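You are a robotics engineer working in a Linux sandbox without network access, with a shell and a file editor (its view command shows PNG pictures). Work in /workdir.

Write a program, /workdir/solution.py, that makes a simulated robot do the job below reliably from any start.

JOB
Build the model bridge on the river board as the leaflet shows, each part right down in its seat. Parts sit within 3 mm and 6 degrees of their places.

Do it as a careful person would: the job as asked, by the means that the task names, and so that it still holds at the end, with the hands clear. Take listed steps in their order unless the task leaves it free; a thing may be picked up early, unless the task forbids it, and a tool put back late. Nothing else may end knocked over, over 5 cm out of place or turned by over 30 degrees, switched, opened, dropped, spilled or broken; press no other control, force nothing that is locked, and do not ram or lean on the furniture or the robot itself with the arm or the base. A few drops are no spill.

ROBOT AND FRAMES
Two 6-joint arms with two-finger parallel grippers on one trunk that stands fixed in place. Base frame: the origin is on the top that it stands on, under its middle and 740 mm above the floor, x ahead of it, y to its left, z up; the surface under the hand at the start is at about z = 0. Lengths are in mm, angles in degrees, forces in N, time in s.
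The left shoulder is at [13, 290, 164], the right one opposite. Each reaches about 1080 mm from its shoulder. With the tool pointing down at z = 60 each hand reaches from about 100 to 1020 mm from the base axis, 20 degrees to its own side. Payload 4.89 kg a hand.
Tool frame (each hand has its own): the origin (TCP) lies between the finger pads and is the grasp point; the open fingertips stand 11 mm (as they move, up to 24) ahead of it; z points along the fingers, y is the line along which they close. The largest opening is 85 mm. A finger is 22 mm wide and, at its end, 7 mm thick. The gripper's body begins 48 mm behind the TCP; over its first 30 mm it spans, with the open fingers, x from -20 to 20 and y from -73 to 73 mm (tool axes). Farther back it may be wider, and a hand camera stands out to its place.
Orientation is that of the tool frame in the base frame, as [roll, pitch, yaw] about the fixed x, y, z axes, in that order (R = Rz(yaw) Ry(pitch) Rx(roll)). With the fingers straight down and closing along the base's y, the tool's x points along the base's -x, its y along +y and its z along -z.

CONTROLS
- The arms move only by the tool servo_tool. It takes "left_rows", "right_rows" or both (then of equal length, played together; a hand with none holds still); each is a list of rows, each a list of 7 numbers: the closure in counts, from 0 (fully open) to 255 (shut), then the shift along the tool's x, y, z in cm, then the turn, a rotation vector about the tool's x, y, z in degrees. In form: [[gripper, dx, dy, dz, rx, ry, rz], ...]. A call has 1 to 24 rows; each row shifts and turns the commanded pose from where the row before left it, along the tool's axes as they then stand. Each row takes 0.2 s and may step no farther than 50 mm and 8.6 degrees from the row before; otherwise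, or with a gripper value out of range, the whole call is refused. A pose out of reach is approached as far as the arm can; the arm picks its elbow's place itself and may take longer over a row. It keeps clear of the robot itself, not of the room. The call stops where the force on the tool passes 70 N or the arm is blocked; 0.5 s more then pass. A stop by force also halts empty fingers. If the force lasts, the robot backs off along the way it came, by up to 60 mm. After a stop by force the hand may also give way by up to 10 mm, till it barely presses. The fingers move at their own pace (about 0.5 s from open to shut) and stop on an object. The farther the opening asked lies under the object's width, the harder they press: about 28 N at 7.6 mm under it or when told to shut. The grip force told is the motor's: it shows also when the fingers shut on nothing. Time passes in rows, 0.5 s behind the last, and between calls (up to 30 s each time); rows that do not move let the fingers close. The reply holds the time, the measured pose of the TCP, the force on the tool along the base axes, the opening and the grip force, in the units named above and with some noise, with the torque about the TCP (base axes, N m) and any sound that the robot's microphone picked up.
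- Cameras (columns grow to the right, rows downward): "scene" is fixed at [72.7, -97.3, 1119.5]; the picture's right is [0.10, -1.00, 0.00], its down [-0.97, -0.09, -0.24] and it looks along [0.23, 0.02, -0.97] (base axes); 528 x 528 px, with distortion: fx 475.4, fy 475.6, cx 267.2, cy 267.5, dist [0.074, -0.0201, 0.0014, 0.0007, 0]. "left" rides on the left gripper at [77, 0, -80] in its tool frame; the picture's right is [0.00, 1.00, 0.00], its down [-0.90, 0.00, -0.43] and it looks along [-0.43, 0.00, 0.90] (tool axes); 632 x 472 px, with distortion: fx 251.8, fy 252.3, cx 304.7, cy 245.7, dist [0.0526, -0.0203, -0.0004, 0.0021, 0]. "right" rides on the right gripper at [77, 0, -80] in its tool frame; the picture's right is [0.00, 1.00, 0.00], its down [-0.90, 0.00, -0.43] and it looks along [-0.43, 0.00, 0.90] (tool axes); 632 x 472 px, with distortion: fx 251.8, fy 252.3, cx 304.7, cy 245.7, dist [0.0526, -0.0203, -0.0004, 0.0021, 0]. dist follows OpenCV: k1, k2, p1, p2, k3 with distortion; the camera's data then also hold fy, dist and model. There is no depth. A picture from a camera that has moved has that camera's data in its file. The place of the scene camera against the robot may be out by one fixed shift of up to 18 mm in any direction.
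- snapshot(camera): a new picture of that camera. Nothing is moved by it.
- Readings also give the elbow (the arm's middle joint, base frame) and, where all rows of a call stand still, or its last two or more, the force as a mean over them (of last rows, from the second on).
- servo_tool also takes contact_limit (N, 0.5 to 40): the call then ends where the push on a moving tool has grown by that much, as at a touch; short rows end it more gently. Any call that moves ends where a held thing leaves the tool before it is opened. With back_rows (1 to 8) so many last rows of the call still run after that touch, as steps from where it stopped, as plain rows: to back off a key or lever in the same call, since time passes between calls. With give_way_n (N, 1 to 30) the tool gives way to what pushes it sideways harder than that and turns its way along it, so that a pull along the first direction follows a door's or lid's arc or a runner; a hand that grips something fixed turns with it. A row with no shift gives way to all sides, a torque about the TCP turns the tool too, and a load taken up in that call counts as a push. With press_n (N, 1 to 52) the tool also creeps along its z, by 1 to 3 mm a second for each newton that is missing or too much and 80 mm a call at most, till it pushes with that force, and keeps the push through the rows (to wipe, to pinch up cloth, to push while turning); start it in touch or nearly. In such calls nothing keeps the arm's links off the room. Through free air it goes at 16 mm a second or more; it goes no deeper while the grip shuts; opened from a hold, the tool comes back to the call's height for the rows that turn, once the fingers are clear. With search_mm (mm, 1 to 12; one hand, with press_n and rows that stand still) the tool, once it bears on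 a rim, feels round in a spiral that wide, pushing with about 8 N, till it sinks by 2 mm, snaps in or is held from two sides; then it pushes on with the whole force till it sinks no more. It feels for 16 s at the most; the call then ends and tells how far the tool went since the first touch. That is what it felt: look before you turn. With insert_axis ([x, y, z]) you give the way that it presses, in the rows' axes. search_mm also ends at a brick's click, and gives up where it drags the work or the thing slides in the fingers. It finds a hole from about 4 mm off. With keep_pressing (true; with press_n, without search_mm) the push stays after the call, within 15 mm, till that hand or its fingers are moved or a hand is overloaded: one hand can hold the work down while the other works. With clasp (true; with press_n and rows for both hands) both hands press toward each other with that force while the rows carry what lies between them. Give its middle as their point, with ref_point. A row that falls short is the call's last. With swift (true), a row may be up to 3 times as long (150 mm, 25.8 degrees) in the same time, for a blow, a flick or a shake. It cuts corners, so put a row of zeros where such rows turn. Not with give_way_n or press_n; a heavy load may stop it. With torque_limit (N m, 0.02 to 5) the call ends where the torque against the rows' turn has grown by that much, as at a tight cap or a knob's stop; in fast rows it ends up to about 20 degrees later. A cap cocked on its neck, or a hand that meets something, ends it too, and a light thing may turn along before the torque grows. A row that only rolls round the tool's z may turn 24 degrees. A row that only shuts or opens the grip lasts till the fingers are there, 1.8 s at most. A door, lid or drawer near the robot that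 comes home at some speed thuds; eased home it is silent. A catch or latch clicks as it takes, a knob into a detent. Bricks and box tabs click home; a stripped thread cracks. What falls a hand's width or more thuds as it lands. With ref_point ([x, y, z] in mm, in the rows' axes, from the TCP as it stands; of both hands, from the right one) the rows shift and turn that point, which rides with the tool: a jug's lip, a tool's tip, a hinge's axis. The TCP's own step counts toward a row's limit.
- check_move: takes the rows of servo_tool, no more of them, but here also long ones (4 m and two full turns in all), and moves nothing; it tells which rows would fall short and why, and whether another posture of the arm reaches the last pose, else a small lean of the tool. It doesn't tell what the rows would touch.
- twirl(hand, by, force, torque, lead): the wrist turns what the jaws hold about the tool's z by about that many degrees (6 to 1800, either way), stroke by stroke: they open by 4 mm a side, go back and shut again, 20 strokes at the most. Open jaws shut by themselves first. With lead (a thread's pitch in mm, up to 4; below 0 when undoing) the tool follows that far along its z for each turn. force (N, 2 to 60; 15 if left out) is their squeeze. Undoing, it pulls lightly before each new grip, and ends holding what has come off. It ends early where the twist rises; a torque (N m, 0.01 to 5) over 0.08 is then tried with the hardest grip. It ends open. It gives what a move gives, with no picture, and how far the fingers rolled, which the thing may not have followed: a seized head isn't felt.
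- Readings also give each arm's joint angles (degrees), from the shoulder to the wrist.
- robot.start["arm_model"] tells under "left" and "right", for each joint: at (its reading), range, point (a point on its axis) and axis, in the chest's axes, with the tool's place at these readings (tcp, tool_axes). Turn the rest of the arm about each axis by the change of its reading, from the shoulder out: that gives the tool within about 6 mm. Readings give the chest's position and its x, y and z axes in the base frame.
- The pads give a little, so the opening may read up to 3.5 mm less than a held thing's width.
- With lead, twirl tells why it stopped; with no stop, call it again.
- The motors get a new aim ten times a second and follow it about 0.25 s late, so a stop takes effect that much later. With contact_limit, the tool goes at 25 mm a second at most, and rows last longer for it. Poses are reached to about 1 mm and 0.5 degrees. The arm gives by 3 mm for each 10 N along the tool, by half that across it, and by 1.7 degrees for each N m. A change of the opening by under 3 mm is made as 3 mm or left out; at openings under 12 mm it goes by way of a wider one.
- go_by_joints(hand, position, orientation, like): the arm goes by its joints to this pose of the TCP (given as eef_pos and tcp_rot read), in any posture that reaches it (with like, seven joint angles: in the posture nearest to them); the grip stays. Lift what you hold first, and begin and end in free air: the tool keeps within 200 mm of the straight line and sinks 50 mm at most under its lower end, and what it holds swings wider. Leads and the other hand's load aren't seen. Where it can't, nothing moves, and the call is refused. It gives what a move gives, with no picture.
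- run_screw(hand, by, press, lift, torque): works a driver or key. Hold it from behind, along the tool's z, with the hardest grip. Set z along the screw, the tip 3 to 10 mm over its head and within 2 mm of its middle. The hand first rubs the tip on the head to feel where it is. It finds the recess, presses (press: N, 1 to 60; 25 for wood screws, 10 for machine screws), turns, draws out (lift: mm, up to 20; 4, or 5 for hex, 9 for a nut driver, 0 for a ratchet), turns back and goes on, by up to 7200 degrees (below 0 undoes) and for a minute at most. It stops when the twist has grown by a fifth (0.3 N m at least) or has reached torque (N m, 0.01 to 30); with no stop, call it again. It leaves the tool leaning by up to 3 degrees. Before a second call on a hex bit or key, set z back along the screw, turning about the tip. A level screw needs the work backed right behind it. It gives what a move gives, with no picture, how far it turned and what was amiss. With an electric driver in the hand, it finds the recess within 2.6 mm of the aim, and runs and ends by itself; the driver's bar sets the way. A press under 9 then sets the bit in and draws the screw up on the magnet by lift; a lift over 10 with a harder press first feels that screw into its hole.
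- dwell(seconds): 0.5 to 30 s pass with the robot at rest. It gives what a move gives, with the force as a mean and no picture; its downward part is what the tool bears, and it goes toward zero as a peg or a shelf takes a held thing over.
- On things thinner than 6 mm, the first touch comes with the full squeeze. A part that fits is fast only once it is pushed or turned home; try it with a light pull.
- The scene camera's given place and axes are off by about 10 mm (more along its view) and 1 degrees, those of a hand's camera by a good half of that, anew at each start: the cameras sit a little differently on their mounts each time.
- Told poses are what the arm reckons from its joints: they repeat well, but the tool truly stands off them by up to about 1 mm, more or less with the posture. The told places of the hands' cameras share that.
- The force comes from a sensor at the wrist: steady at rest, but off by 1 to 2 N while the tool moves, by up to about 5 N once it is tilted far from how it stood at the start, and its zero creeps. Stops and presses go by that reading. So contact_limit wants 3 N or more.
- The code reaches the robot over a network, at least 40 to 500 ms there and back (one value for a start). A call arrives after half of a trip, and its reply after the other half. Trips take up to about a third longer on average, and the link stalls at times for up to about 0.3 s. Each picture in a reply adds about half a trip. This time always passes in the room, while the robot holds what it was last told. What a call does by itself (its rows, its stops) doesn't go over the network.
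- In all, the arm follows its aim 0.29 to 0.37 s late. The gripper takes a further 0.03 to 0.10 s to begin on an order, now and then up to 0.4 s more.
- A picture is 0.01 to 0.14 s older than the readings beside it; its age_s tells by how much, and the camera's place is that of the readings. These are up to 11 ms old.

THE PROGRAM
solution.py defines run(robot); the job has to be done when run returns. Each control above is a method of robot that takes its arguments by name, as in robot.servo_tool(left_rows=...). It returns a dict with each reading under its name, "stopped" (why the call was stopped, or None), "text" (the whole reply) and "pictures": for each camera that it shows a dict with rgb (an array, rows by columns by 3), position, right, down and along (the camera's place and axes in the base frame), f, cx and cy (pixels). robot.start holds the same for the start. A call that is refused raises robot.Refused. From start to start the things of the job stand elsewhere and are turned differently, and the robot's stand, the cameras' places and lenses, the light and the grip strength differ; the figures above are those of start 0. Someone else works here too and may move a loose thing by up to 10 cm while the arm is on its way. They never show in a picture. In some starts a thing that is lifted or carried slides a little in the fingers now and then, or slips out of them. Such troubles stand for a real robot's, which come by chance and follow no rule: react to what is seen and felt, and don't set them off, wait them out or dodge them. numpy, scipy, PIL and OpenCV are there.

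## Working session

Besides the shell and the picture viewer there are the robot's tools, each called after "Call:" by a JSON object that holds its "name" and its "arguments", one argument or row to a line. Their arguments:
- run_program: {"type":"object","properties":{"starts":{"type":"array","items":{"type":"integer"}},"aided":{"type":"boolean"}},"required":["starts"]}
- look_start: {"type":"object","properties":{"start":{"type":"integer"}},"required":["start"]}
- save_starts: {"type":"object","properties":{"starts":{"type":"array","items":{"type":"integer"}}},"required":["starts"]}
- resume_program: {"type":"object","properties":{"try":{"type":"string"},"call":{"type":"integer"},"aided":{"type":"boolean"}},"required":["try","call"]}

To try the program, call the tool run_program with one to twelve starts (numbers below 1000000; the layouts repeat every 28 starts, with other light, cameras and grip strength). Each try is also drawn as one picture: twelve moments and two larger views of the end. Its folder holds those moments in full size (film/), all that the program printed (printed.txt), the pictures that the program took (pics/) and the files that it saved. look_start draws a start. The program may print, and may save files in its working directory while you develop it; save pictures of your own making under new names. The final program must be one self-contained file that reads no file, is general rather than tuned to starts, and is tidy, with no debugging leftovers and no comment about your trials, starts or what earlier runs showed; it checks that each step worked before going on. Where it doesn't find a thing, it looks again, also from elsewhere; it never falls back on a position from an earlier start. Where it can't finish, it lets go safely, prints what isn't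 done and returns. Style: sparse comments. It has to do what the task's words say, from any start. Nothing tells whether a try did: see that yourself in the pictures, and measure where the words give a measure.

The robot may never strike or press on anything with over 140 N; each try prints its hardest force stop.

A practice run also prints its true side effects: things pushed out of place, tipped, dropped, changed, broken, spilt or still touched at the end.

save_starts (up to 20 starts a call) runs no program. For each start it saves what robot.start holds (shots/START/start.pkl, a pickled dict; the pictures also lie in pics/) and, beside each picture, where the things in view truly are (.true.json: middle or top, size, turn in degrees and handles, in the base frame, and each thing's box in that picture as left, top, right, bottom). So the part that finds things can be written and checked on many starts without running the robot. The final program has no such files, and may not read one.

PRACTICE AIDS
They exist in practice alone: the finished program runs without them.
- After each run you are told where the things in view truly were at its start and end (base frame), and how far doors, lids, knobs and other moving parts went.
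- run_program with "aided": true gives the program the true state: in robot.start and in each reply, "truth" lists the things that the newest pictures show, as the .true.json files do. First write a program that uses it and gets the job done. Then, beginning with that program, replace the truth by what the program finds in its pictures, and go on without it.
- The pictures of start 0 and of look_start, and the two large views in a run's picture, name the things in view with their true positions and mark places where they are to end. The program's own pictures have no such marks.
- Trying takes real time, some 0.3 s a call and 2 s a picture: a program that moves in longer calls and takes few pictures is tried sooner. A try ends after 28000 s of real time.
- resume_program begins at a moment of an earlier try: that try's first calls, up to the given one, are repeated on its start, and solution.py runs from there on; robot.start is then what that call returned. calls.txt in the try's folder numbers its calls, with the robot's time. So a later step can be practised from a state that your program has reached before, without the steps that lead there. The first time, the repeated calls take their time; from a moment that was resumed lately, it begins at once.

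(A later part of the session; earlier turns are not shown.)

```bash
cd /workdir && cat src/h_job.py; cat src_v1/f_plan.py
```

```text
# ---------------------------------------------------------------- building

HOVER = 60.0
# Sideways offsets (along the pads, across them) for further tries at a seat; at (0, 0) the hand looks again first.
NUDGES = [(0, 0), (0, 0), (1.5, 0), (-1.5, 0), (0, 0), (0, 1.3), (0, -1.3), (0, 0), (2.8, 0), (-2.8, 0)]
# Parts without a lead-in go in corner first, pitched and rolled by so much.
LEANS = {TRUSS: (0, 10), RAMP: (1.5, 4)}
BEARERS = {DECK: PIER, TRUSS: DECK, BEAM: TRUSS}


class Move:
    """Which hand takes which part how, and where it puts it."""

    def __init__(self, cost, hand, thing, index, grip, seat, turn):
        self.cost, self.hand, self.thing, self.index, self.grip, self.seat, self.turn = cost, hand, thing, index, grip, seat, turn
        self.opening = min(85, grip.width + 20)

    def pick(self):
        return self.thing.T @ self.thing.shape.members[self.index][1] @ self.grip.T


def tightness(room, ample):
    return np.where(room > 1.5, 4 * np.maximum(1 - room / ample, 0) ** 2, np.inf)


class Builder:
    def __init__(self, robot):
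        self.room = Room(robot)
        self.arms, self.built, self.failures = self.room.arms, [], []

    def open_seats(self, step):
        return [seat for seat in step[2] if not any(seat is T for _, T in self.built)]

    def kinds(self):
        """The shapes to look out for."""
        racks = [RACK] * (len(self.open_seats(STEPS[2])) == 2)
        return racks + [step[0] for step in (STEPS[1], STEPS[4], STEPS[3], STEPS[0]) if self.open_seats(step)]

    def search(self, steps, focus, width, looks):
        """Looks round until the parts for these steps are all known."""
        for _ in range(looks):
            if all(len(self.room.parts(step[0])) >= len(self.open_seats(step)) for step in steps):
                return
            view = self.room.look_further(focus, width)
            self.room.find_leaflets(view)
            self.room.digest(view, self.kinds())
            self.room.carve(view)

    def best_move(self, step, thing, index, liked=None):
        shape, site = step[0], self.room.site.T
        place, holds = thing.T @ thing.shape.members[index][1], grips(shape)
        options = []
        for hand in (h for h in HANDS if self.room.sighted(h) >= 3):
            costs = np.array([g.cost for g in holds]) + tightness(stances(hand, [place @ g.T for g in holds]), 20)
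            costs += np.linalg.norm(place[:2, 3] - SHOULDER[hand][:2]) / 700
            for seat, turn in itertools.product(self.open_seats(step), range(0, 360, shape.period)):
                target = site @ seat @ pose(yaw=turn)
                total = costs + tightness(stances(hand, [target @ g.T for g in holds]), 20)
                total += np.linalg.norm(target[:2, 3] - SHOULDER[hand][:2]) / 700 + np.linalg.norm(target[:2, 3] - place[:2, 3]) / 1000
                total += abs(wrap(heading(target) - heading(place))) / 300
                options += [Move(c, hand, thing, index, g, seat, turn) for c, g in zip(total, holds) if c < np.inf]
        for move in options:
            move.cost += sum(1.5 + 4 * (move.grip is grip) for hand, failed, grip in self.failures if (hand, failed) == (move.hand, thing))
            move.cost -= 1.0 * (liked is not None and (move.hand, move.grip) == (liked.hand, liked.grip))
        around = bodies(self.room.others(thing) + thing.without(index)) + self.room.bounds()
        best = None
        for move in sorted(options, key=lambda m: m.cost):
            if best and best.cost <= move.cost:
                break
            rooms = {}
            for gap in (move.opening, move.grip.width + 10):
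                rooms[gap] = tightness(descent_room(move.hand, move.pick(), gap, around), 10) + (gap < move.opening)
            move.opening = min(rooms, key=rooms.get)
            move.cost += rooms[move.opening]
            if move.cost < np.inf:
                move.cost += np.clip(4 - 0.4 * clearance(move.pick(), hand_cloud(move.opening), [self.room.clutter]), 0, 6)
                move.cost += tightness(descent_room(move.hand, site @ move.seat @ pose(yaw=move.turn) @ move.grip.T, move.grip.width + 8, around), 6)
            if move.cost < (best.cost if best else np.inf):
                best = move
        return best

    def approach(self, step):
        """Hovers over a part that can be taken to its seat, having seen it from there."""
        moves = [move for thing, index, _ in self.room.parts(step[0]) if (move := self.best_move(step, thing, index))]
        # A part that is hard to place gets the first choice of a seat.
        move = min(moves, key=lambda m: m.cost if m.cost < 4 else -m.cost, default=None)
        for _ in range(4):
            if not move:
                break
            trace("move", step[0].name, move.hand, move.cost, move.pick()[:3, 3], heading(move.pick()) + 180, 180 - lean(move.pick()), move.opening)  # dev
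            hand, hover = move.hand, raised(move.pick(), HOVER)
            self.arms.opening[hand] = move.opening
            if self.arms.travel(hand, hover, then=[move.pick()]):
                view = self.room.look(hand)
                there = self.room.confirm(view, move.thing)
                if not there:
                    self.room.things.remove(move.thing)
                self.room.digest(view, self.kinds())
                self.room.carve(view)
                if not there:
                    raise Setback(f"the {step[0].name} is no longer where it was", move.thing.T[:3, 3])
                if np.abs(untwist(inv(hover) @ raised(move.pick(), HOVER))).max() < 8:
                    again = self.best_move(step, move.thing, move.index, move)
                    if again and (again.hand, again.grip) == (hand, move.grip):
                        return again
            else:
                self.failures.append((hand, move.thing, move.grip))
            move = self.best_move(step, move.thing, move.index, move)
        raise Setback(f"no way was found to take a {step[0].name} to its seat")

    def take(self, move):
        """Grips the part and lifts it."""
        hand, arms, T = move.hand, self.arms, move.pick()
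        shape = move.thing.shape.members[move.index][0]
        arms.opening[hand] = move.opening
        arms.line(hand, raised(T, HOVER - 8))
        touched = arms.line(hand, T, step=6, still=2, contact_limit=8)
        # The pads centre the part and square it up; along them it stays where it stood.
        miss = untwist(inv(arms.measured(hand)) @ T)
        if not touched:
            arms.set_fingers(hand, 0)
        trace("took", touched, arms.gap(hand), miss, arms.force(hand))  # dev
        if touched or abs(arms.gap(hand) - move.grip.width) > 3.6:
            self.failures.append((hand, move.thing, move.grip))
            self.let_go(hand, move.opening)
            raise Setback(f"the {shape.name} was not gripped")
        arms.load[hand] = Load(shape, twist(miss * [1, 0, 1, 0, 1, 0]) @ inv(move.grip.T), move.grip.width)
        self.room.things = [t for t in self.room.things if t is not move.thing] + move.thing.without(move.index)
        arms.line(hand, raised(arms.aim[hand], 24), step=8)

    def let_go(self, hand, opening):
        self.arms.set_fingers(hand, min(85, opening))
        self.arms.line(hand, raised(self.arms.aim[hand], HOVER), step=15, still=2)

    def look_with_load(self, hand):
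        """A picture, and from it the pose of the held part, which may have slid along the pads."""
        view, load = self.room.look(hand), self.arms.load[hand]
        across = np.abs(load.T[1, :3]) > 0.7

        def spread(slide, squeeze, spin, skew):
            return np.r_[np.where(across, squeeze, slide), np.where(across, spin, skew)]

        around, guess = solids([self.room.site]), view.tool @ load.T
        near = Fit([view], load.shape, guess, spread(0.6, 0.3, 1.0, 0.4), around, held=True)
        wide = Fit([view], load.shape, guess, spread(5, 0.3, 6, 0.5), around, spread(8, 0, 8, 0), held=True)
        trace(" held", near.count, near.support, untwist(inv(guess) @ near.T), wide.support, untwist(inv(guess) @ wide.T))  # dev
        fit = wide if wide.support > near.support + 0.06 else near
        load.T = inv(view.tool) @ fit.T
        view.hide(moved(load.shape.solids, fit.T))
        return view

    def bearing(self, views, shape):
        """The board's frame as the parts stand that are to bear this shape; they have a little play."""
        site = self.room.site
        fit = Fit(views, site.shape, site.upright(), (3, 3, 1, 0.15, 0.15, 1), search=(4, 4, 0, 0, 0, 1))
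        trace(" site", fit.count, fit.support, untwist(inv(site.T) @ fit.T))  # dev
        if fit.support < 0.4:
            raise Setback("the board is not where it was")
        site.T = fit.T
        if shape in BEARERS:
            bearers = joined("bearers", [member for member in self.built if member[0] is BEARERS[shape]])
            rest = joined("rest", [member for member in site.shape.members if member[0] is not BEARERS[shape]])
            fit = Fit(views, bearers, site.T, (0.5, 0.5, 0.5, 0.1, 0.1, 0.3), moved(rest.solids, site.T))
            trace(" bearers", fit.count, fit.support, untwist(inv(site.T) @ fit.T))  # dev
        return fit.T

    def insert(self, hand, place, depth):
        """Lowers the held part into its seat and presses it home; tells whether it is right down."""
        arms, load = self.arms, self.arms.load[hand]
        def show(w): trace(w, untwist(inv(place) @ arms.measured(hand) @ load.T), place[:3, :3].T @ arms.force(hand), bool(arms.reading["stopped"]))  # dev
        pitch, roll = LEANS.get(load.shape, (0, 0))
        way = np.sign([pitch, roll, 0]) * np.where(place[:3, :3].T @ (place - self.room.site.T)[:3, 3] > -2, 1, -1)
        corner = pose(*(way * load.shape.size / 2))

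        def at(share, aside, height):
            tipped = pose(pitch=share * way[0] * pitch, roll=-share * way[1] * roll)
            return place @ pose(*(way * aside + height * UP)) @ corner @ tipped @ inv(corner) @ inv(load.T)

        arms.line(hand, at(1, -1.3, depth + 4))
        arms.line(hand, at(1, -1.3, depth - 5 if roll else -1.5), step=1.5 if roll else 2, contact_limit=3.5)
        show(" down")  # dev
        if roll:
            offset = arms.aim[hand] @ inv(at(1, -1.3, depth - 2))
            arms.press(hand, 3, [offset @ at(1, aside, depth - 2) for aside in (-1.3, -0.3, 0.7, 1.7)], 2)
            show(" slide")  # dev
            offset = arms.aim[hand] @ inv(at(1, 1, depth - 3))
            arms.press(hand, 6, [offset @ at(share, share, depth - 3) for share in (0.75, 0.5, 0.25, 0)], 3)
            show(" right")  # dev
        for _ in range(3):
            arms.press(hand, 9)
            show(" press")  # dev
            if arms.force(hand)[2] > 6:
                break
        return (inv(place) @ arms.measured(hand) @ load.T)[2, 3] < 2.2

    def put(self, step, move):
        shape, depth, _ = step
        hand, arms, room = move.hand, self.arms, self.room
        seat, load = move.seat @ pose(yaw=move.turn), arms.load[hand]
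        goal = room.site.T @ seat @ inv(load.T)
        cloud, obstacles = arms.cloud(hand), room.obstacles()
        above = raised(goal, depth + 35)
        nearer = -np.sign(goal[:2, 1] @ (goal[:2, 3] - arms.aim[hand][:2, 3]))
        outward = unit(room.site.T[:3, :2] @ seat[:2, 3])
        # The first look is from one side, where the part doesn't hide its seat.
        for out, side in itertools.product((0, 20), (55 * nearer, -55 * nearer, 0)):
            aside = shifted(above, side * goal[:3, 1] + out * outward)
            if clearance(between(above, aside, 10), cloud, obstacles) > 1.5 and clearance(aside, cloud, obstacles) > 13:
                if Posture(hand, aside).slack()[0] > 3 and arms.travel(hand, aside, then=[above, goal]):
                    break
        else:
            raise Setback(f"no way was found to carry the {shape.name}")
        views = [self.look_with_load(hand)]
        place = self.bearing(views, shape) @ seat
        arms.line(hand, raised(place @ inv(load.T), depth + 30))
        for along, across in NUDGES:
            arms.line(hand, raised(place @ inv(load.T), depth + 7), step=12, still=2)
            if not along and not across:
                views = [views[0], self.look_with_load(hand)]
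                place = self.bearing(views, shape) @ seat
            if self.insert(hand, shifted(place, along * unit(np.cross(goal[:3, 1], UP)) + across * goal[:3, 1]), depth):
                return
            arms.line(hand, raised(arms.aim[hand], 10), step=4)
        raise Setback(f"the {shape.name} would not go into its seat")

    def seated(self, view, shape, seat):
        site = self.room.site
        place = site.T @ seat
        around = [s for member, T in site.shape.members if T is not seat for s in moved(member.solids, site.T @ T)]
        near = Fit([view], shape, place, (0.7, 0.7, 0.7, 0.7, 0.7, 0.7), around)
        wide = Fit([view], shape, place, (4, 4, 5, 5, 5, 3), around, (3, 3, 10, 0, 0, 0))
        trace("SEATED", shape.name, near.count, near.support, untwist(inv(place) @ near.T), wide.support, untwist(inv(place) @ wide.T), self.arms.reading["t"])  # dev
        return near.support > max(0.45, wide.support - 0.12)

    def add_part(self, step):
        REC.checkpoint(self)  # dev
        shape, site = step[0], self.room.site
        move = self.approach(step)
        self.take(move)
        self.put(step, move)
        self.let_go(move.hand, move.grip.width + 8)
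        view = self.room.look(move.hand)
        site.T = Fit([view], site.shape, site.T, (3, 3, 1, 0.15, 0.15, 1), moved(shape.solids, site.T @ move.seat), (3, 3, 0, 0, 0, 1)).T
        self.seated(view, shape, move.seat)
        self.built.append((shape, move.seat))
        site.shape = joined("site", [(BOARD, pose())] + self.built)

    def recover(self, step, setback):
        self.room.looks[:] = 0
        if setback.place is not None:
            self.search([step], setback.place, 150, 3)

    def build(self):
        if not self.room.site:
            self.room.explore()
            self.search(STEPS, self.room.site.T[:3, 3], 450, 10)
        for step in STEPS:
            setbacks = 0
            while self.open_seats(step):
                try:
                    self.search([step], self.room.site.T[:3, 3], 450, 2)
                    self.add_part(step)
                except Setback as setback:
                    print(setback)
                    trace("SETBACK", setback, self.arms.reading["t"], setback.place)  # dev
                    setbacks += 1
                    if setbacks > 3 or any(self.arms.load.values()):
                        return
                    self.recover(step, setback)
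        for hand in HANDS:
            self.arms.line(hand, raised(self.arms.aim[hand], max(0.0, 260 - self.arms.aim[hand][2, 3])))


def run(robot):
    robot = REC.wrap(robot)  # dev
    if RESUME: return REC.resume(robot).build()  # dev
    Builder(robot).build()
# ---------------------------------------------------------------- choosing grips

# For each shape: heading of the hand, width, height of the fingertips, places along the pads, cost.
HOLDS = {PIER: [(90, 24, 12, (0,), 0), (0, 56, 12, (0,), 2)],
         DECK: [(0, 58, 2.5, (0, 20, -20, 40, -40), 0)],
         TRUSS: [(0, 6, 44, (0, 21, -21, 40, -40), 0)],
         BEAM: [(90, 10, 4, (0,), 0)],
         RAMP: [(0, 44, 11.5, (14, 26, 38), 0)]}


class Grip:
    """A way to hold a shape: the tool's pose in the shape's frame, and the width between the pads."""

    def __init__(self, T, width, cost):
        self.T, self.width, self.cost = T, width, cost


@functools.cache
def grips(shape):
    found = []
    for yaw, width, low, places, cost in HOLDS[shape]:
        for place, flip, tilt in itertools.product(places, (0, 180), (0, 10, -10, 20, -20, 30, -30, 40, -40)):
            z = low + 10 * np.cos(np.radians(tilt)) + 11 * abs(np.sin(np.radians(tilt)))
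            T = pose(yaw=yaw) @ tool(place, 0, z, flip, tilt) @ pose(z=10 - fingertip(width))
            if clearance(T, hand_cloud(width + 6), shape.bodies) > 2:
                found.append(Grip(T, width, cost + (tilt / 14) ** 2 + (abs(place - places[0]) / 18) ** 1.5))
    return found


def stances(hand, poses, rise=60.0):
    """For each pose, whether the arm can stand there and come down to it."""
    poses = np.array(poses)
    slack = [Posture(hand, poses + np.outer([0, 0, dz, 0], [0, 0, 0, 1])).slack() for dz in (-2.0, rise / 2, rise, 110.0)]
    return np.min(slack, 0)


def descent_room(hand, T, gap, solids):
    poses = [raised(T, dz) for dz in (0, 10, 25, 45, 70)]
    if link_clearance(Posture(hand, poses[:1]), solids) < 16:
        return -99.0
    return clearance(poses, hand_cloud(gap), solids)
```

```bash
cd /workdir && cat devtail.py mk.py rp.py ev.py dev.py ed.py st.py
```

```text
import pickle, os, time
def trace(*a):
    def f(x):
        if isinstance(x,(float,np.floating)): return f'{x:.2f}'
        if isinstance(x,np.ndarray): return '['+' '.join(f'{v:.1f}' for v in x.ravel())+']'
        return str(x)
    with open('trace.txt','a') as fh: fh.write(f'#{REC.n} '+' '.join(map(f,a))+'\n')
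class Rec:
    n=0; pics=0
    def wrap(self,robot):
        if type(robot).__name__=='Replay': return robot
        rec=self
        class R:
            Refused=robot.Refused; start=robot.start
            def __getattr__(s,name):
                def call(**kw):
                    rec.n+=1
                    try: r=getattr(robot,name)(**kw)
                    except robot.Refused as e:
                        rec.save((name,kw,('refused',str(e)))); raise
                    rec.save((name,kw,r))
                    if name=='servo_tool' and r['stopped'] and 'contact_limit' not in kw: trace('STOP',r['stopped'][:150])
                    return r
                return call
        self.save(('start',{},robot.start)); return R()
    def save(self,item):
        with open('rec.pkl','ab') as fh: pickle.dump(item,fh)
    def view(self,v): v.n=self.n
    def fit(self,*a): pass
REC=Rec()
RESUME=None; TRIAL=None
def _known(robot):
    k={n:v for n,v in globals().items() if isinstance(v,(Shape,type)) and getattr(v,'__module__','')==Shape.__module__ or isinstance(v,Shape)}
    for i,st in enumerate(STEPS):
        for j,T in enumerate(st[2]): k[f'seat{i}_{j}']=T
        for j,g in enumerate(grips(st[0])): k[f'grip{i}_{j}']=g
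    k['robot']=robot
    return k
def checkpoint(self,b):
    ids={id(v):n for n,v in _known(b.room.robot).items()}
    class P(pickle.Pickler):
        def persistent_id(s,o): return None if isinstance(o,str) else ids.get(id(o)) or ('view' if isinstance(o,View) else None)
    with open(f'ck_{self.n}.pkl','wb') as f: P(f).dump(b)
    trace('CHECKPOINT')
def resume(self,robot):
    k=_known(robot)
    class U(pickle.Unpickler):
        def persistent_load(s,n): return k.get(n)
    b=U(open(RESUME,'rb')).load(); b.room.recent=[]
    if not hasattr(b.room,'tints'): b.room.tints={h:[] for h in HANDS}
    return b
Rec.checkpoint=checkpoint; Rec.resume=resume
import sys,glob,re
parts=[open(f).read().strip('\n') for f in sorted(glob.glob('/workdir/src/*.py'))]
s='\n\n\n'.join(parts)+'\n'
if 'final' in sys.argv: s=''.join(l for l in s.splitlines(True) if not l.rstrip().endswith('# dev'))
else: s+='\n\n'+open('/workdir/devtail.py').read()
for a in sys.argv[1:]:
    if a.endswith('.pkl'): s+=f'\nRESUME={"/workdir/runs/"+a!r}\n'
    elif a.endswith('.py'): s+='\n'+open(a).read()
open('/workdir/solution.py','w').write(s); compile(s,'solution.py','exec'); print(len(s.splitlines()),'lines')
exec(open('/workdir/load.py').read())
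def records(run):
    out=[]
    with open(f'/workdir/runs/{run}/rec.pkl','rb') as f:
        while True:
            try: out.append(pickle.load(f))
            except EOFError: return out
import time
def trace(*a):
    print(' '.join(f'{x:.2f}' if isinstance(x,(float,np.floating)) else str(np.round(x,1)) if isinstance(x,np.ndarray) else str(x) for x in a))
class Fake:
    Refused=RuntimeError
    def __init__(s,R): s.R=R; s.start=R[0][2]; s.i=0
    def snapshot(s,camera): return s.R[s.i][2]
def state(run,n=None):
    global RESUME
    R=records(run); cks=sorted(int(f.split('_')[-1][:-4]) for f in glob.glob(f'/workdir/runs/{run}/ck_*.pkl'))
    c=max([k for k in cks if n is None or k<=n] or cks[:1]); RESUME=f'/workdir/runs/{run}/ck_{c}.pkl'
    return R,REC.resume(Fake(R))
def viewat(b,i):
    R=b.room.robot.R; assert R[i][0]=='snapshot',[k for k in range(max(0,i-8),min(len(R),i+8)) if R[k][0]=='snapshot']
    b.room.robot.i=i; b.arms.reading=next(r[2] for r in R[i::-1] if r[0] in('servo_tool','start','dwell','go_by_joints'))
    return b.room.look(R[i][1]['camera'])
def draw(v,fits=(),z=2,crop=False,mask=False,gain=1.25):
    im=np.clip(cv2.cvtColor(v.rgb,cv2.COLOR_RGB2BGR).astype(np.float32)*gain,0,255)
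    if mask: im[...,0]+=60*(1-v.free)
    im=cv2.resize(np.clip(im,0,255).astype(np.uint8),None,fx=z,fy=z,interpolation=cv2.INTER_CUBIC); al=[]
    for f in fits:
        e=Edges(v,f.shape,f.T,getattr(f,'others',[]),5,getattr(f,'held',False)); pl,w=e.matches(np.zeros(7),0.7)
        for p,q in zip(e.uv,w/e.weight):
            c=(0,255,0) if q>0.5 else (0,255,255) if q>0.2 else (255,0,255)
            cv2.circle(im,tuple(np.round(((p+0.5)*z-0.5)*8).astype(int)),8,c,-1,cv2.LINE_AA,3)
        al.append(e.uv)
    if crop and sum(map(len,al)):
        al=np.vstack(al)*z; a=np.maximum(al.min(0)-30,0).astype(int); b=(al.max(0)+30).astype(int); im=im[a[1]:b[1],a[0]:b[0]]
    return im
exec(open('/workdir/rp.py').read())
import sys,io,contextlib
def survey(run,quiet=True):
    R=records(run); b=Builder(Fake(R)); room=b.room
    cks=[int(f.split('_')[-1][:-4]) for f in glob.glob(f'/workdir/runs/{run}/ck_*.pkl')]
    ck=min(cks+[len(R)-1]); views=[]
    with contextlib.redirect_stdout(io.StringIO()):
        for i in range(ck+1):
            if R[i][0]=='snapshot':
                v=viewat(b,i); v.i=i; room.recent.append(v)
                if len(room.recent)<14: room.sight_board(v)
    return b
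def truths(run):
    s=int(run.split('start')[1]); out=[]
    for t in truth(s):
        sh=NAMES.get(t['name'])
        if sh in (PIER,DECK,BEAM,RAMP): out.append(Thing(sh,tpose(t)))
        if sh is HOLDER: out.append(Thing(RACK,tpose(t)))
    return out
if __name__=='__main__':
  for run in sys.argv[1:]:
    b=survey(run); room=b.room; tr=truths(run); room.things=tr; st={}
    for v in room.recent:
        for t in tr:
            if room.in_plain_sight(v,t):
                f=Fit([v],t.shape,t.T,(5,5,.7,.25,.25,4),solids(room.others(t)),(4,4,0,0,0,3)); c,s=template(t.shape).agreement([v],f.T)
                st.setdefault(t.shape.name,[]).append((f.support,c))
    room.things=[]
    with contextlib.redirect_stdout(io.StringIO()):
        for v in room.recent: room.find_leaflets(v)
        for v in room.recent: room.digest(v,(RACK,DECK,RAMP,BEAM,PIER))
    miss=[t.shape.name for t in tr if not any(u.shape is t.shape and np.linalg.norm(u.T[:2,3]-t.T[:2,3])<5 for u in room.things)]
    extra=[(t.shape.name,t.T[:2,3].round()) for t in room.things if t.shape is not LEAFLET and not any(u.shape is t.shape and np.linalg.norm(u.T[:2,3]-t.T[:2,3])<5 for u in tr)]
    print(run,' '.join(f'{k} s{np.min(a,0)[0]:.2f}/{np.median(a,0)[0]:.2f} c{np.min(a,0)[1]:.2f}/{np.median(a,0)[1]:.2f}' for k,a in sorted(st.items())),'MISS',miss,'EXTRA',extra,flush=True)
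import pickle,json,cv2,numpy as np
from mont import mont
np.set_printoptions(precision=2,suppress=True,linewidth=160)
def start(i): return pickle.load(open(f'/workdir/shots/{i}/start.pkl','rb'))
def truth(i):
    T={}
    for c in ('scene','left','right'):
        for t in json.load(open(f'/workdir/shots/{i}/pics/000_{c}.true.json'))['things']:
            T[(t['name'],tuple(t['centre']))]=t
    return list(T.values())
def proj(p,P):
    R=np.array([p['right'],p['down'],p['along']]);Q=(np.array(P,float).reshape(-1,3)-p['position'])@R.T
    K=np.array([[p['f'],0,p['cx']],[0,p['fy'],p['cy']],[0,0,1]])
    return cv2.projectPoints(Q,np.zeros(3),np.zeros(3),K,np.array(p['dist']))[0].reshape(-1,2)
def edit(p,*pairs):
    p='/workdir/'+p; s=open(p).read()
    for a,b in pairs:
        if isinstance(a,tuple):
            i=s.index(a[0]); j=s.index(a[1],i) if a[1] else len(s); s=s[:i]+b+s[j:]
        else:
            assert s.count(a)==1,(p,a,s.count(a)); s=s.replace(a,b)
    open(p,'w').write(s)
import glob,re,sys,numpy as np
rows={}
for f in sorted(sum((glob.glob(f'runs/{p}/trace.txt') for p in sys.argv[1:]),[])):
    cur=None
    for l in open(f):
        w=l.split(); n=[float(x) for x in re.findall(r'-?\d+\.\d+',l)]
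        if w[1]=='move': cur=dict(name=w[2],run=f.split('/')[1][4:],downs=0,held=[],press=None)
        elif cur and w[1]=='held': cur['held'].append(n)
        elif cur and w[1]=='down': cur['downs']+=1
        elif cur and w[1]=='press': cur['press']=n
        elif cur and w[1]=='SEATED': cur['seated']=n; rows.setdefault(cur['name'],[]).append(cur); cur=None
np.set_printoptions(precision=2,suppress=True,linewidth=150)
for k,v in rows.items():
    print(k,len(v),'attempts',[(c['run'],c['downs']) for c in v if c['downs']>1])
    for name,a in (('held',np.array([c['held'][0][:7] for c in v])),('press',np.array([c['press'][:6] for c in v])),('seated',np.array([c['seated'][:8] for c in v]))):
        print('  ',name,'mean',a.mean(0),'sd',a.std(0),'min0',a[:,0].min())
```

View /workdir/v/lay.png

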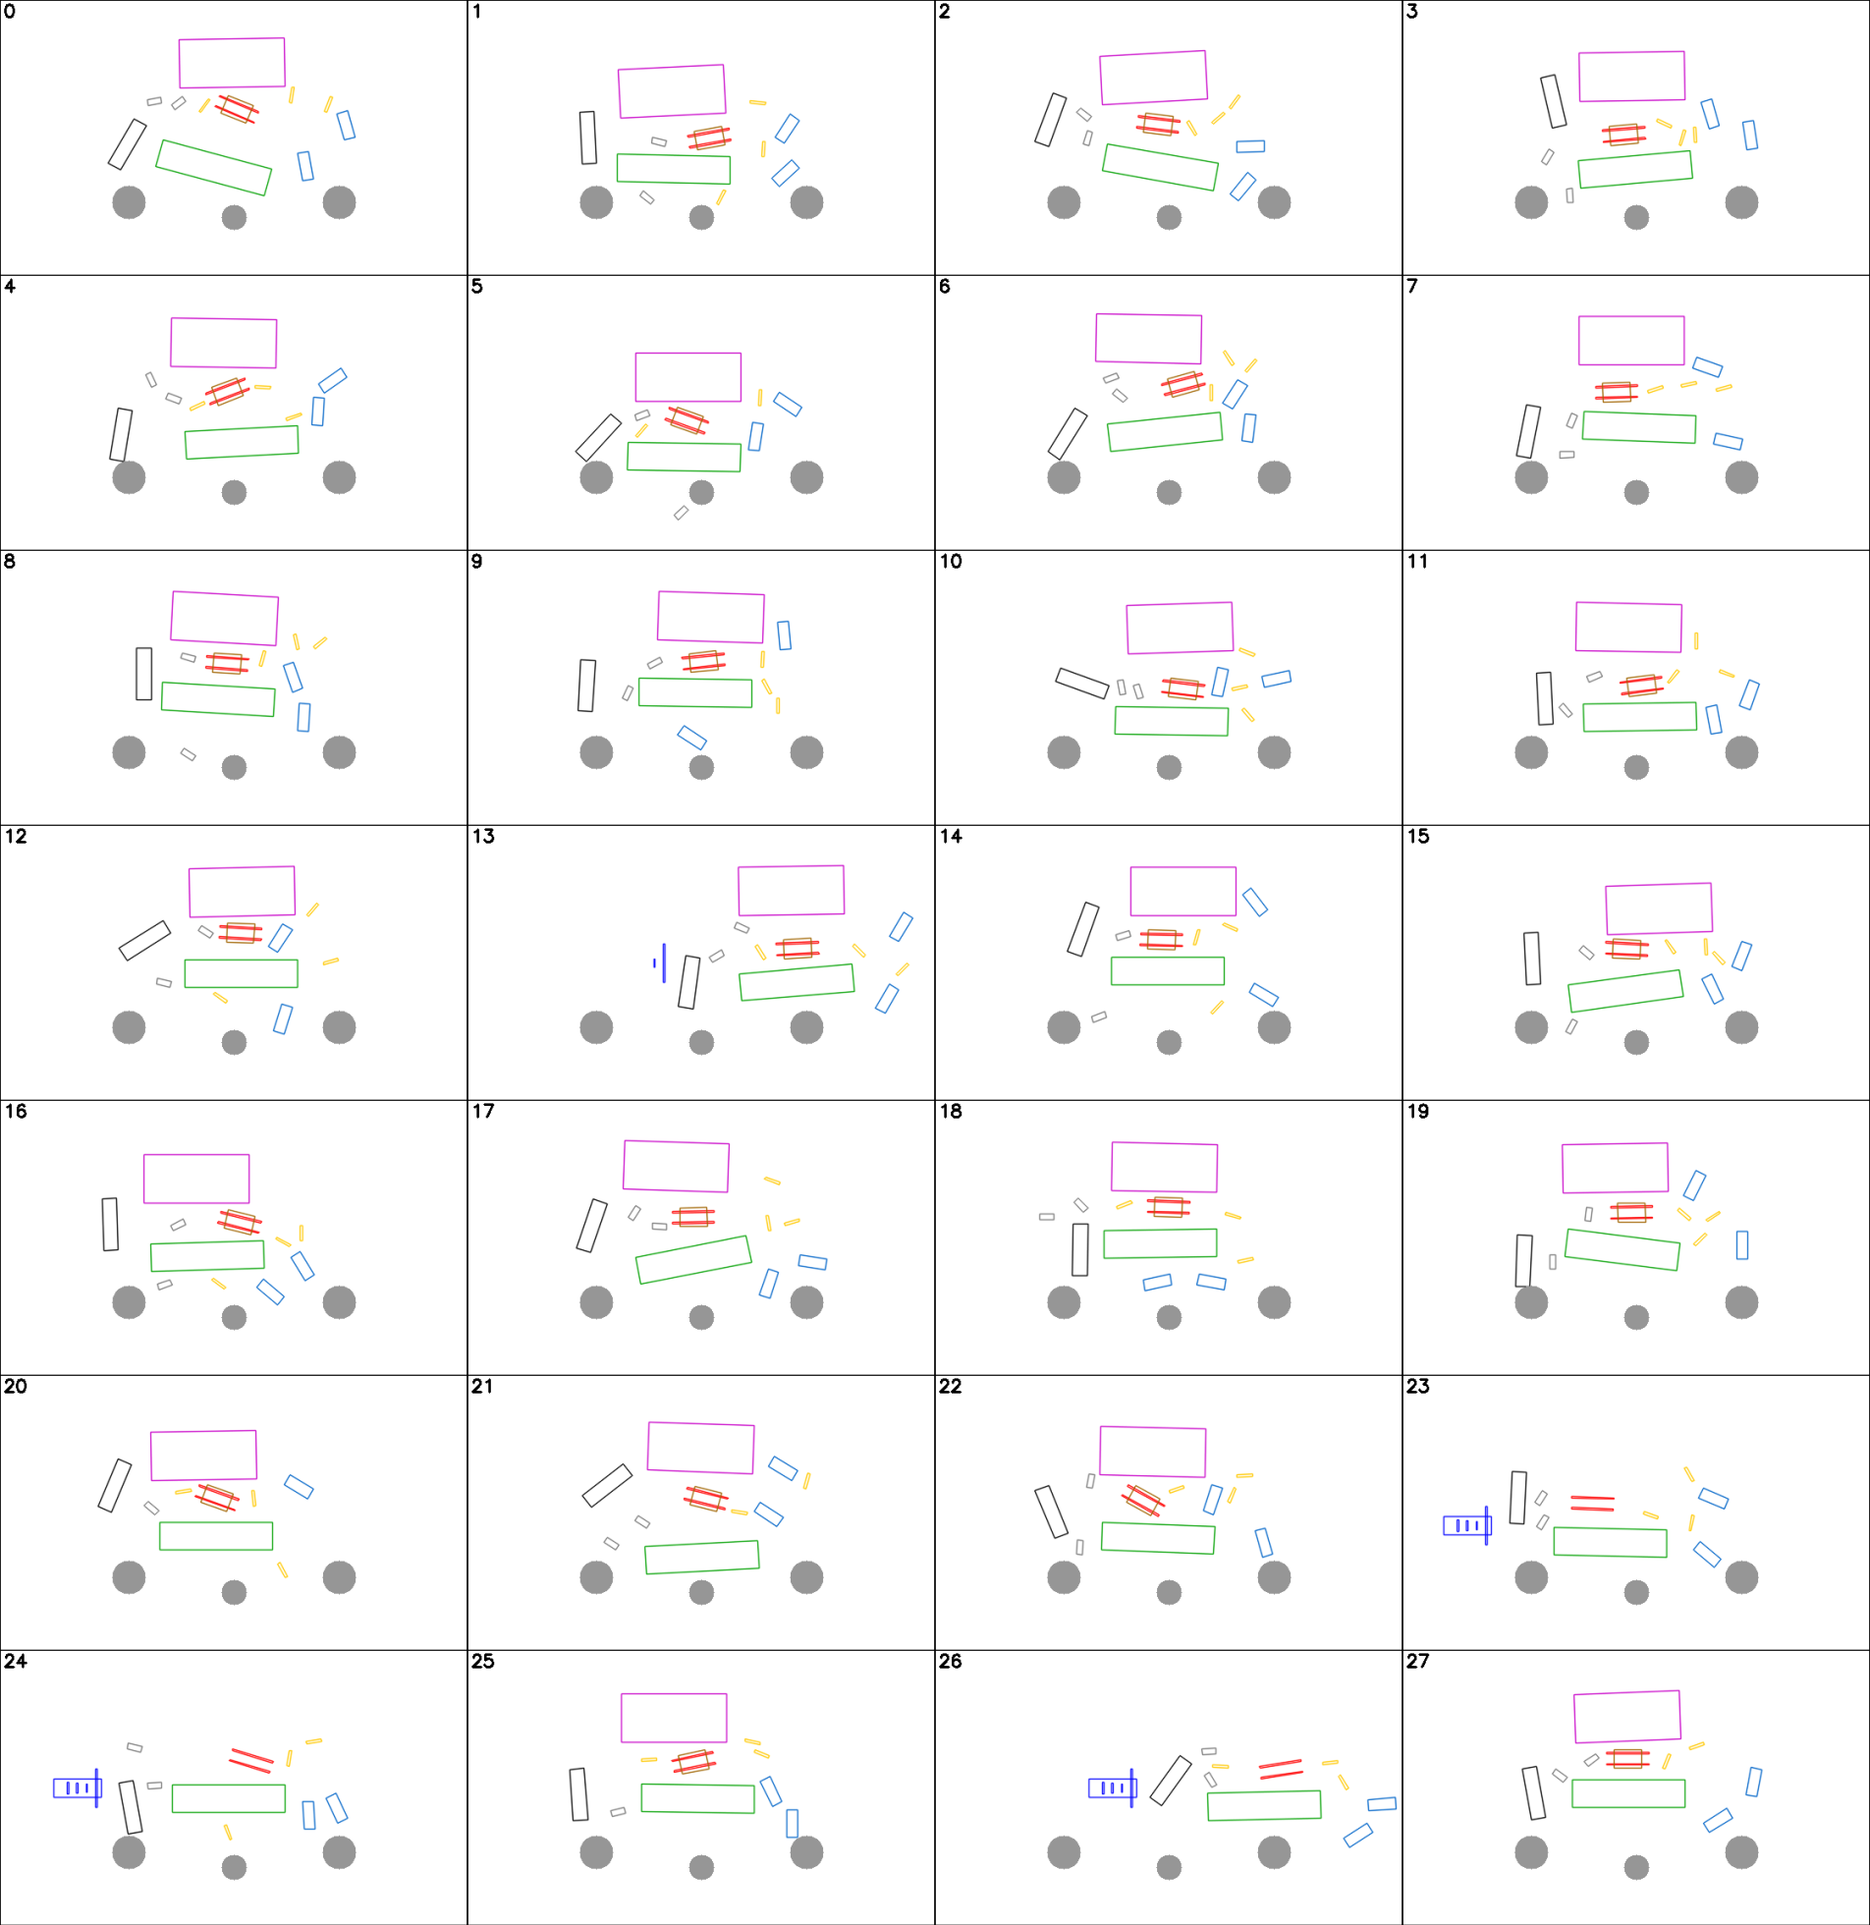

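```bash
cd /workdir && cat load.py && ls runs && python st.py '011*' '012*' && cat runs/011_start0/trace.txt | head -90
```

```text
import glob
for f in sorted(glob.glob('/workdir/src/*.py')): exec(compile(open(f).read(),f,'exec'))
exec(open('/workdir/devtail.py').read())
from dev import *
NAMES={'river board':BOARD,'bridge pier':PIER,'road deck':DECK,'bridge truss':TRUSS,'cross beam':BEAM,'road ramp':RAMP,'truss holder':HOLDER,'leaflet':LEAFLET}
def tpose(t): return pose(*t['centre'][:2],t['foot_top_z'][0],t['yaw']+(90 if t['name']=='leaflet' else 0))
003_start0
004_start0
005_start0
006_start1
007_start0
007_start13
007_start2
007_start24
007_start5
007_start7
008_start0
008_start2
009_start0
009_start2
010_start0
010_start2
011_start0
011_start2
012_start10
012_start11
012_start12
012_start13
012_start3
012_start4
012_start5
012_start6
012_start8
012_start9
pier 16 attempts [('start10', 4), ('start12', 4), ('start3', 2)]
   held mean [ 0.64 -0.01 -0.45  0.16 -0.26 -0.02  0.07] sd [0.12 0.41 0.48 0.96 0.67 0.45 0.3 ] min0 0.37
   press mean [-0.01 -0.63  0.85 -0.2  -0.04 -0.  ] sd [0.57 0.39 0.68 0.24 0.13 0.21] min0 -0.8
   seated mean [ 0.71 -0.04 -0.19  0.45 -0.32 -0.21 -0.    0.7 ] sd [0.04 0.28 0.51 0.71 0.63 0.41 0.18 0.05] min0 0.64
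deck 8 attempts []
   held mean [ 0.72 -0.12  0.16 -0.31 -0.11  0.85  0.1 ] sd [0.23 0.31 0.1  0.37 0.2  2.29 0.12] min0 0.12
   press mean [-0.22 -0.19 -0.02 -0.    0.01  0.  ] sd [0.58 0.42 0.69 0.16 0.09 0.11] min0 -1.0
   seated mean [ 0.84 -0.31 -0.2   0.2  -0.03  0.1   0.05  0.84] sd [0.03 0.37 0.44 0.25 0.08 0.09 0.22 0.03] min0 0.81
truss 14 attempts [('start3', 2)]
   held mean [ 0.76  0.21  0.1  -0.12 -0.15 -0.1   0.09] sd [0.04 0.39 0.2  0.42 0.18 0.32 0.09] min0 0.68
   press mean [ 0.08 -0.5  -0.16 -0.   -0.03  0.02] sd [0.43 1.4  0.4  0.15 0.12 0.11] min0 -0.7
   seated mean [ 0.83  0.16 -0.21 -0.05 -0.37 -0.19  0.01  0.82] sd [0.02 0.19 0.32 0.33 0.23 0.35 0.13 0.03] min0 0.78
beam 18 attempts []
   held mean [ 0.83 -0.12  0.17  0.16  0.14  0.02  0.06] sd [0.08 0.21 0.25 0.46 0.13 0.44 0.23] min0 0.72
   press mean [ 0.24 -0.54 -0.38 -0.01 -0.02  0.02] sd [0.38 0.44 0.47 0.15 0.19 0.17] min0 -0.4
   seated mean [ 0.72  0.05 -0.12 -0.11 -0.06 -0.02 -0.08  0.72] sd [0.06 0.15 0.3  0.22 0.26 0.1  0.32 0.07] min0 0.62
ramp 10 attempts []
   held mean [ 0.63  0.4   0.08 -0.19 -0.05 -0.73  0.08] sd [0.04 0.33 0.18 0.45 0.25 0.4  0.12] min0 0.56
   press mean [ 0.26  0.48 -0.44 -0.13 -0.46 -0.02] sd [0.33 0.41 0.26 0.27 0.21 0.14] min0 -0.5
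   seated mean [ 0.71  0.41  0.11 -0.29 -0.07 -0.92  0.01  0.73] sd [0.04 0.37 0.25 0.63 0.32 0.55 0.11 0.04] min0 0.65
#4 lookout left [260.0 0.0 325.0] 360.00
#5 board left 338 0.88 [197.8 77.0] 74.81 [0.0 2.7 -6.5 0.2 0.1 0.1]
#5 leaflet [619.7 -20.8] 0.70 0.61 0.64
#8 board left 410 0.90 [197.7 79.6] 74.95 [2.1 3.6 -6.0 0.3 0.2 -0.0]
#11 board left 248 0.89 [198.2 79.7] 74.94 [2.5 4.3 -5.8 0.3 0.2 -0.0]
#14 board left 312 0.90 [198.2 79.7] 74.90 [2.7 4.4 -5.8 0.4 0.2 0.0]
#17 board left 190 0.90 [198.3 79.8] 74.85 [2.8 4.4 -5.8 0.4 0.2 0.0]
#22 board right 408 0.89 [198.3 79.8] 74.81 [-3.4 1.5 -0.3 -0.3 -0.2 -0.2]
#25 board right 246 0.88 [198.1 79.8] 74.85 [-4.1 0.0 -1.0 -0.5 -0.1 -0.2]
#28 board right 307 0.90 [198.0 79.9] 74.83 [-3.7 0.4 -0.9 -0.5 -0.2 -0.2]
#31 board right 186 0.90 [197.9 79.8] 74.82 [-3.7 0.1 -1.1 -0.5 -0.2 -0.2]
#31 leaflet [618.3 2.0] 0.83 0.53 1.06
#31 found rack [429.6 -12.7] 67.10 0.62 0.75 1.00
#31 found deck [289.8 424.2] 149.15 0.67 0.70 0.94
#31 found ramp [202.7 -285.9] 9.24 0.72 0.84 1.00
#31 found beam [445.6 115.8] 52.89 0.63 0.85 1.00
#31 found pier [453.7 220.2] 36.66 0.93 0.41 0.61
#31 found pier [460.3 316.4] 9.34 0.74 0.62 1.00
#31 found beam [489.1 -232.5] 81.54 0.77 0.96 1.00
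#33 lookout left [390.0 520.0 325.0] 60.00
#34 leaflet [605.5 891.1] 0.86 0.50 0.46
#36 lookout right [390.0 -260.0 325.0] 300.00
#37 found ramp [364.7 -447.4] 15.75 0.71 0.82 1.00
#37 found beam [449.4 -377.5] 66.75 0.74 0.92 1.00
#37 CHECKPOINT
#37 move pier left 1.43 [453.6 220.2 35.8] 126.66 0.11 44
#40 confirm pier 0.66 0.89 1.00 166 [0.1 -0.4 1.2 -0.3 0.2 0.4]
#43 took False 24.00 [0.6 0.2 -0.8 0.1 -0.1 0.2] [0.0 0.3 0.2]
#48  held 158 0.73 [0.2 0.1 -0.3 -0.3 -0.4 -0.2] 0.74 [0.2 0.2 -0.5 -0.2 -0.4 -0.3]
#48  site 309 0.89 [0.2 -0.3 0.1 0.2 -0.1 -0.1]
#51  held 158 0.72 [-0.1 -0.5 0.7 -0.4 -0.0 -0.0] 0.73 [-0.1 -0.7 0.9 -0.4 -0.1 -0.0]
#51  site 515 0.86 [-0.0 -0.1 0.1 -0.1 0.0 0.0]
#53  down [-0.1 -1.1 1.4 -0.0 0.0 0.1] [-0.2 0.0 0.3] True
#54  press [-0.0 -0.8 0.8 -0.2 -0.1 0.2] [0.2 1.8 8.0] False
#57 SEATED pier 149 0.67 [-0.2 0.6 -0.9 0.9 0.1 0.3] 0.68 [-0.4 2.3 -3.2 1.9 0.5 0.3] 83.90
#57 CHECKPOINT
#57 move pier left 1.87 [460.3 316.4 35.9] 99.34 0.07 44
#61 confirm pier 0.55 0.90 1.00 161 [0.7 0.3 -0.6 0.5 -0.0 -0.3]
#64 took False 24.00 [0.1 0.4 0.7 0.1 0.1 0.1] [0.1 0.4 -0.2]
#69  held 158 0.75 [0.0 -0.4 1.6 -0.6 -0.1 -0.2] 0.75 [-0.0 -0.9 2.2 -0.7 -0.1 -0.2]
#69  site 469 0.74 [-0.1 -0.0 -0.4 -0.0 0.1 -0.0]
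#72  held 149 0.69 [-0.0 -0.5 0.6 0.1 0.1 0.0] 0.70 [-0.2 -0.7 0.9 -0.0 0.3 0.0]
#72  site 661 0.76 [-0.0 -0.1 0.1 0.0 0.0 0.0]
#74  down [-0.1 -0.4 0.9 -0.1 -0.1 0.1] [0.6 0.3 1.0] True
#75  press [-0.1 -0.6 0.7 -0.3 0.1 0.1] [-0.4 0.6 7.4] False
#78 SEATED pier 175 0.78 [-0.4 -0.8 1.4 -1.2 0.3 0.1] 0.70 [-0.6 -2.1 3.1 -1.9 0.5 0.1] 123.90
#78 CHECKPOINT
#78 move deck left 2.19 [291.2 423.3 23.6] 149.18 10.06 78
#83 confirm deck 0.87 0.73 1.00 330 [0.1 -0.7 -0.0 0.3 0.0 -0.0]
#86 took False 58.00 [-0.4 -0.3 0.2 -0.0 0.4 -0.2] [-0.4 0.0 0.6]
#90  held 307 0.84 [0.1 0.1 -0.3 0.0 -0.0 0.1] 0.84 [0.1 0.1 -0.3 0.0 -0.0 0.1]
#90  site 105 0.70 [-0.2 -0.3 -0.8 0.1 -0.3 0.0]
#90  bearers 63 0.72 [0.0 0.4 -0.6 0.2 -0.0 0.3]
#93  held 308 0.81 [-0.0 0.0 0.0 0.1 0.0 0.0] 0.81 [-0.0 0.0 0.0 0.1 0.0 0.0]
#93  site 126 0.73 [-0.1 0.4 0.7 0.1 0.1 -0.1]
#93  bearers 64 0.73 [0.1 0.4 -0.8 0.2 -0.1 0.4]
#95  down [-1.0 -0.2 1.9 0.4 0.1 -0.3] [-0.3 0.7 0.5] True
#96  press [-1.0 -0.4 1.6 -0.1 0.1 -0.2] [-0.7 1.9 6.3] False
#99 SEATED deck 330 0.84 [-0.4 -0.5 0.4 0.0 0.1 0.3] 0.84 [-0.5 -0.5 0.4 -0.1 0.2 0.3] 161.10
#99 CHECKPOINT
#99 move truss left 1.56 [409.4 -3.8 81.6] 67.10 0.30 26
#102 confirm rack 0.77 0.65 0.91 492 [0.4 -1.3 -1.4 -0.3 -0.3 0.0]
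#105 took False 6.00 [0.8 -0.0 -0.1 -0.1 0.0 0.1] [-0.5 0.1 0.2]
#109  held 201 0.82 [0.4 -0.1 0.1 -0.1 -0.0 0.0] 0.82 [0.4 -0.1 0.1 -0.2 -0.1 0.0]
#109  site 492 0.78 [0.0 0.3 0.2 0.2 -0.1 0.1]
#109  bearers 350 0.84 [-0.0 -0.2 0.2 -0.1 0.0 0.1]
#112  held 201 0.81 [0.0 0.0 0.0 0.0 -0.1 -0.0] 0.81 [0.0 0.0 0.1 0.0 -0.1 -0.0]
#112  site 702 0.78 [-0.2 -0.1 0.2 0.1 -0.0 0.0]
#112  bearers 496 0.83 [-0.0 -0.2 0.2 -0.1 -0.0 0.1]
#114  down [0.1 0.5 8.3 10.0 0.1 0.3] [0.3 -0.1 0.6] True
#115  slide [-0.2 -1.7 6.9 10.1 0.0 0.2] [0.1 1.1 0.2] False
#116  right [-0.3 -1.7 -0.6 0.1 0.0 -0.0] [0.3 1.9 4.5] False
#117  press [-0.4 -1.6 -0.6 0.1 0.0 -0.0] [1.1 2.3 7.9] False
#120 SEATED truss 115 0.80 [0.0 0.2 0.1 -0.5 -0.8 0.2] 0.78 [-0.3 0.1 -3.9 -0.6 0.3 0.1] 190.70
#120 CHECKPOINT
#120 move truss left 1.67 [450.8 -21.2 80.3] 67.15 0.29 26
#123 confirm rack 0.80 0.77 0.95 430 [0.1 0.0 0.0 0.2 -0.1 -0.1]
#126 took False 6.00 [0.2 0.2 -0.2 0.0 -0.1 0.0] [-0.2 0.0 0.3]
#130  held 201 0.82 [0.0 -0.0 0.0 -0.1 0.1 -0.0] 0.82 [0.0 -0.0 0.1 -0.1 0.1 -0.0]
#130  site 553 0.69 [0.0 -0.4 -0.1 -0.6 0.0 -0.0]
#130  bearers 230 0.88 [0.1 -0.1 0.1 0.0 -0.0 0.1]
#133  held 201 0.85 [0.1 0.0 -0.1 0.0 -0.0 0.0] 0.85 [0.1 0.0 -0.2 0.0 -0.0 0.0]
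#133  site 819 0.67 [0.1 -0.1 -0.2 0.1 0.0 0.1]
#133  bearers 309 0.86 [0.1 -0.1 0.1 -0.0 -0.0 0.1]
#135  down [-0.1 -1.7 8.8 -9.9 0.1 0.1] [-0.2 0.1 -0.1] True
#136  slide [-0.0 1.8 5.7 -10.1 0.0 0.0] [0.2 -0.8 0.3] False
#137  right [-0.3 1.5 -0.2 -0.1 0.0 0.0] [1.2 1.4 6.4] False
#138  press [-0.4 1.4 -0.2 -0.1 0.0 0.0] [1.3 1.6 8.7] False
#141 SEATED truss 133 0.83 [0.0 -0.2 0.1 -0.1 -0.8 -0.1] 0.82 [-0.2 -0.3 -4.2 -0.1 0.0 -0.1] 222.00
#141 CHECKPOINT
```

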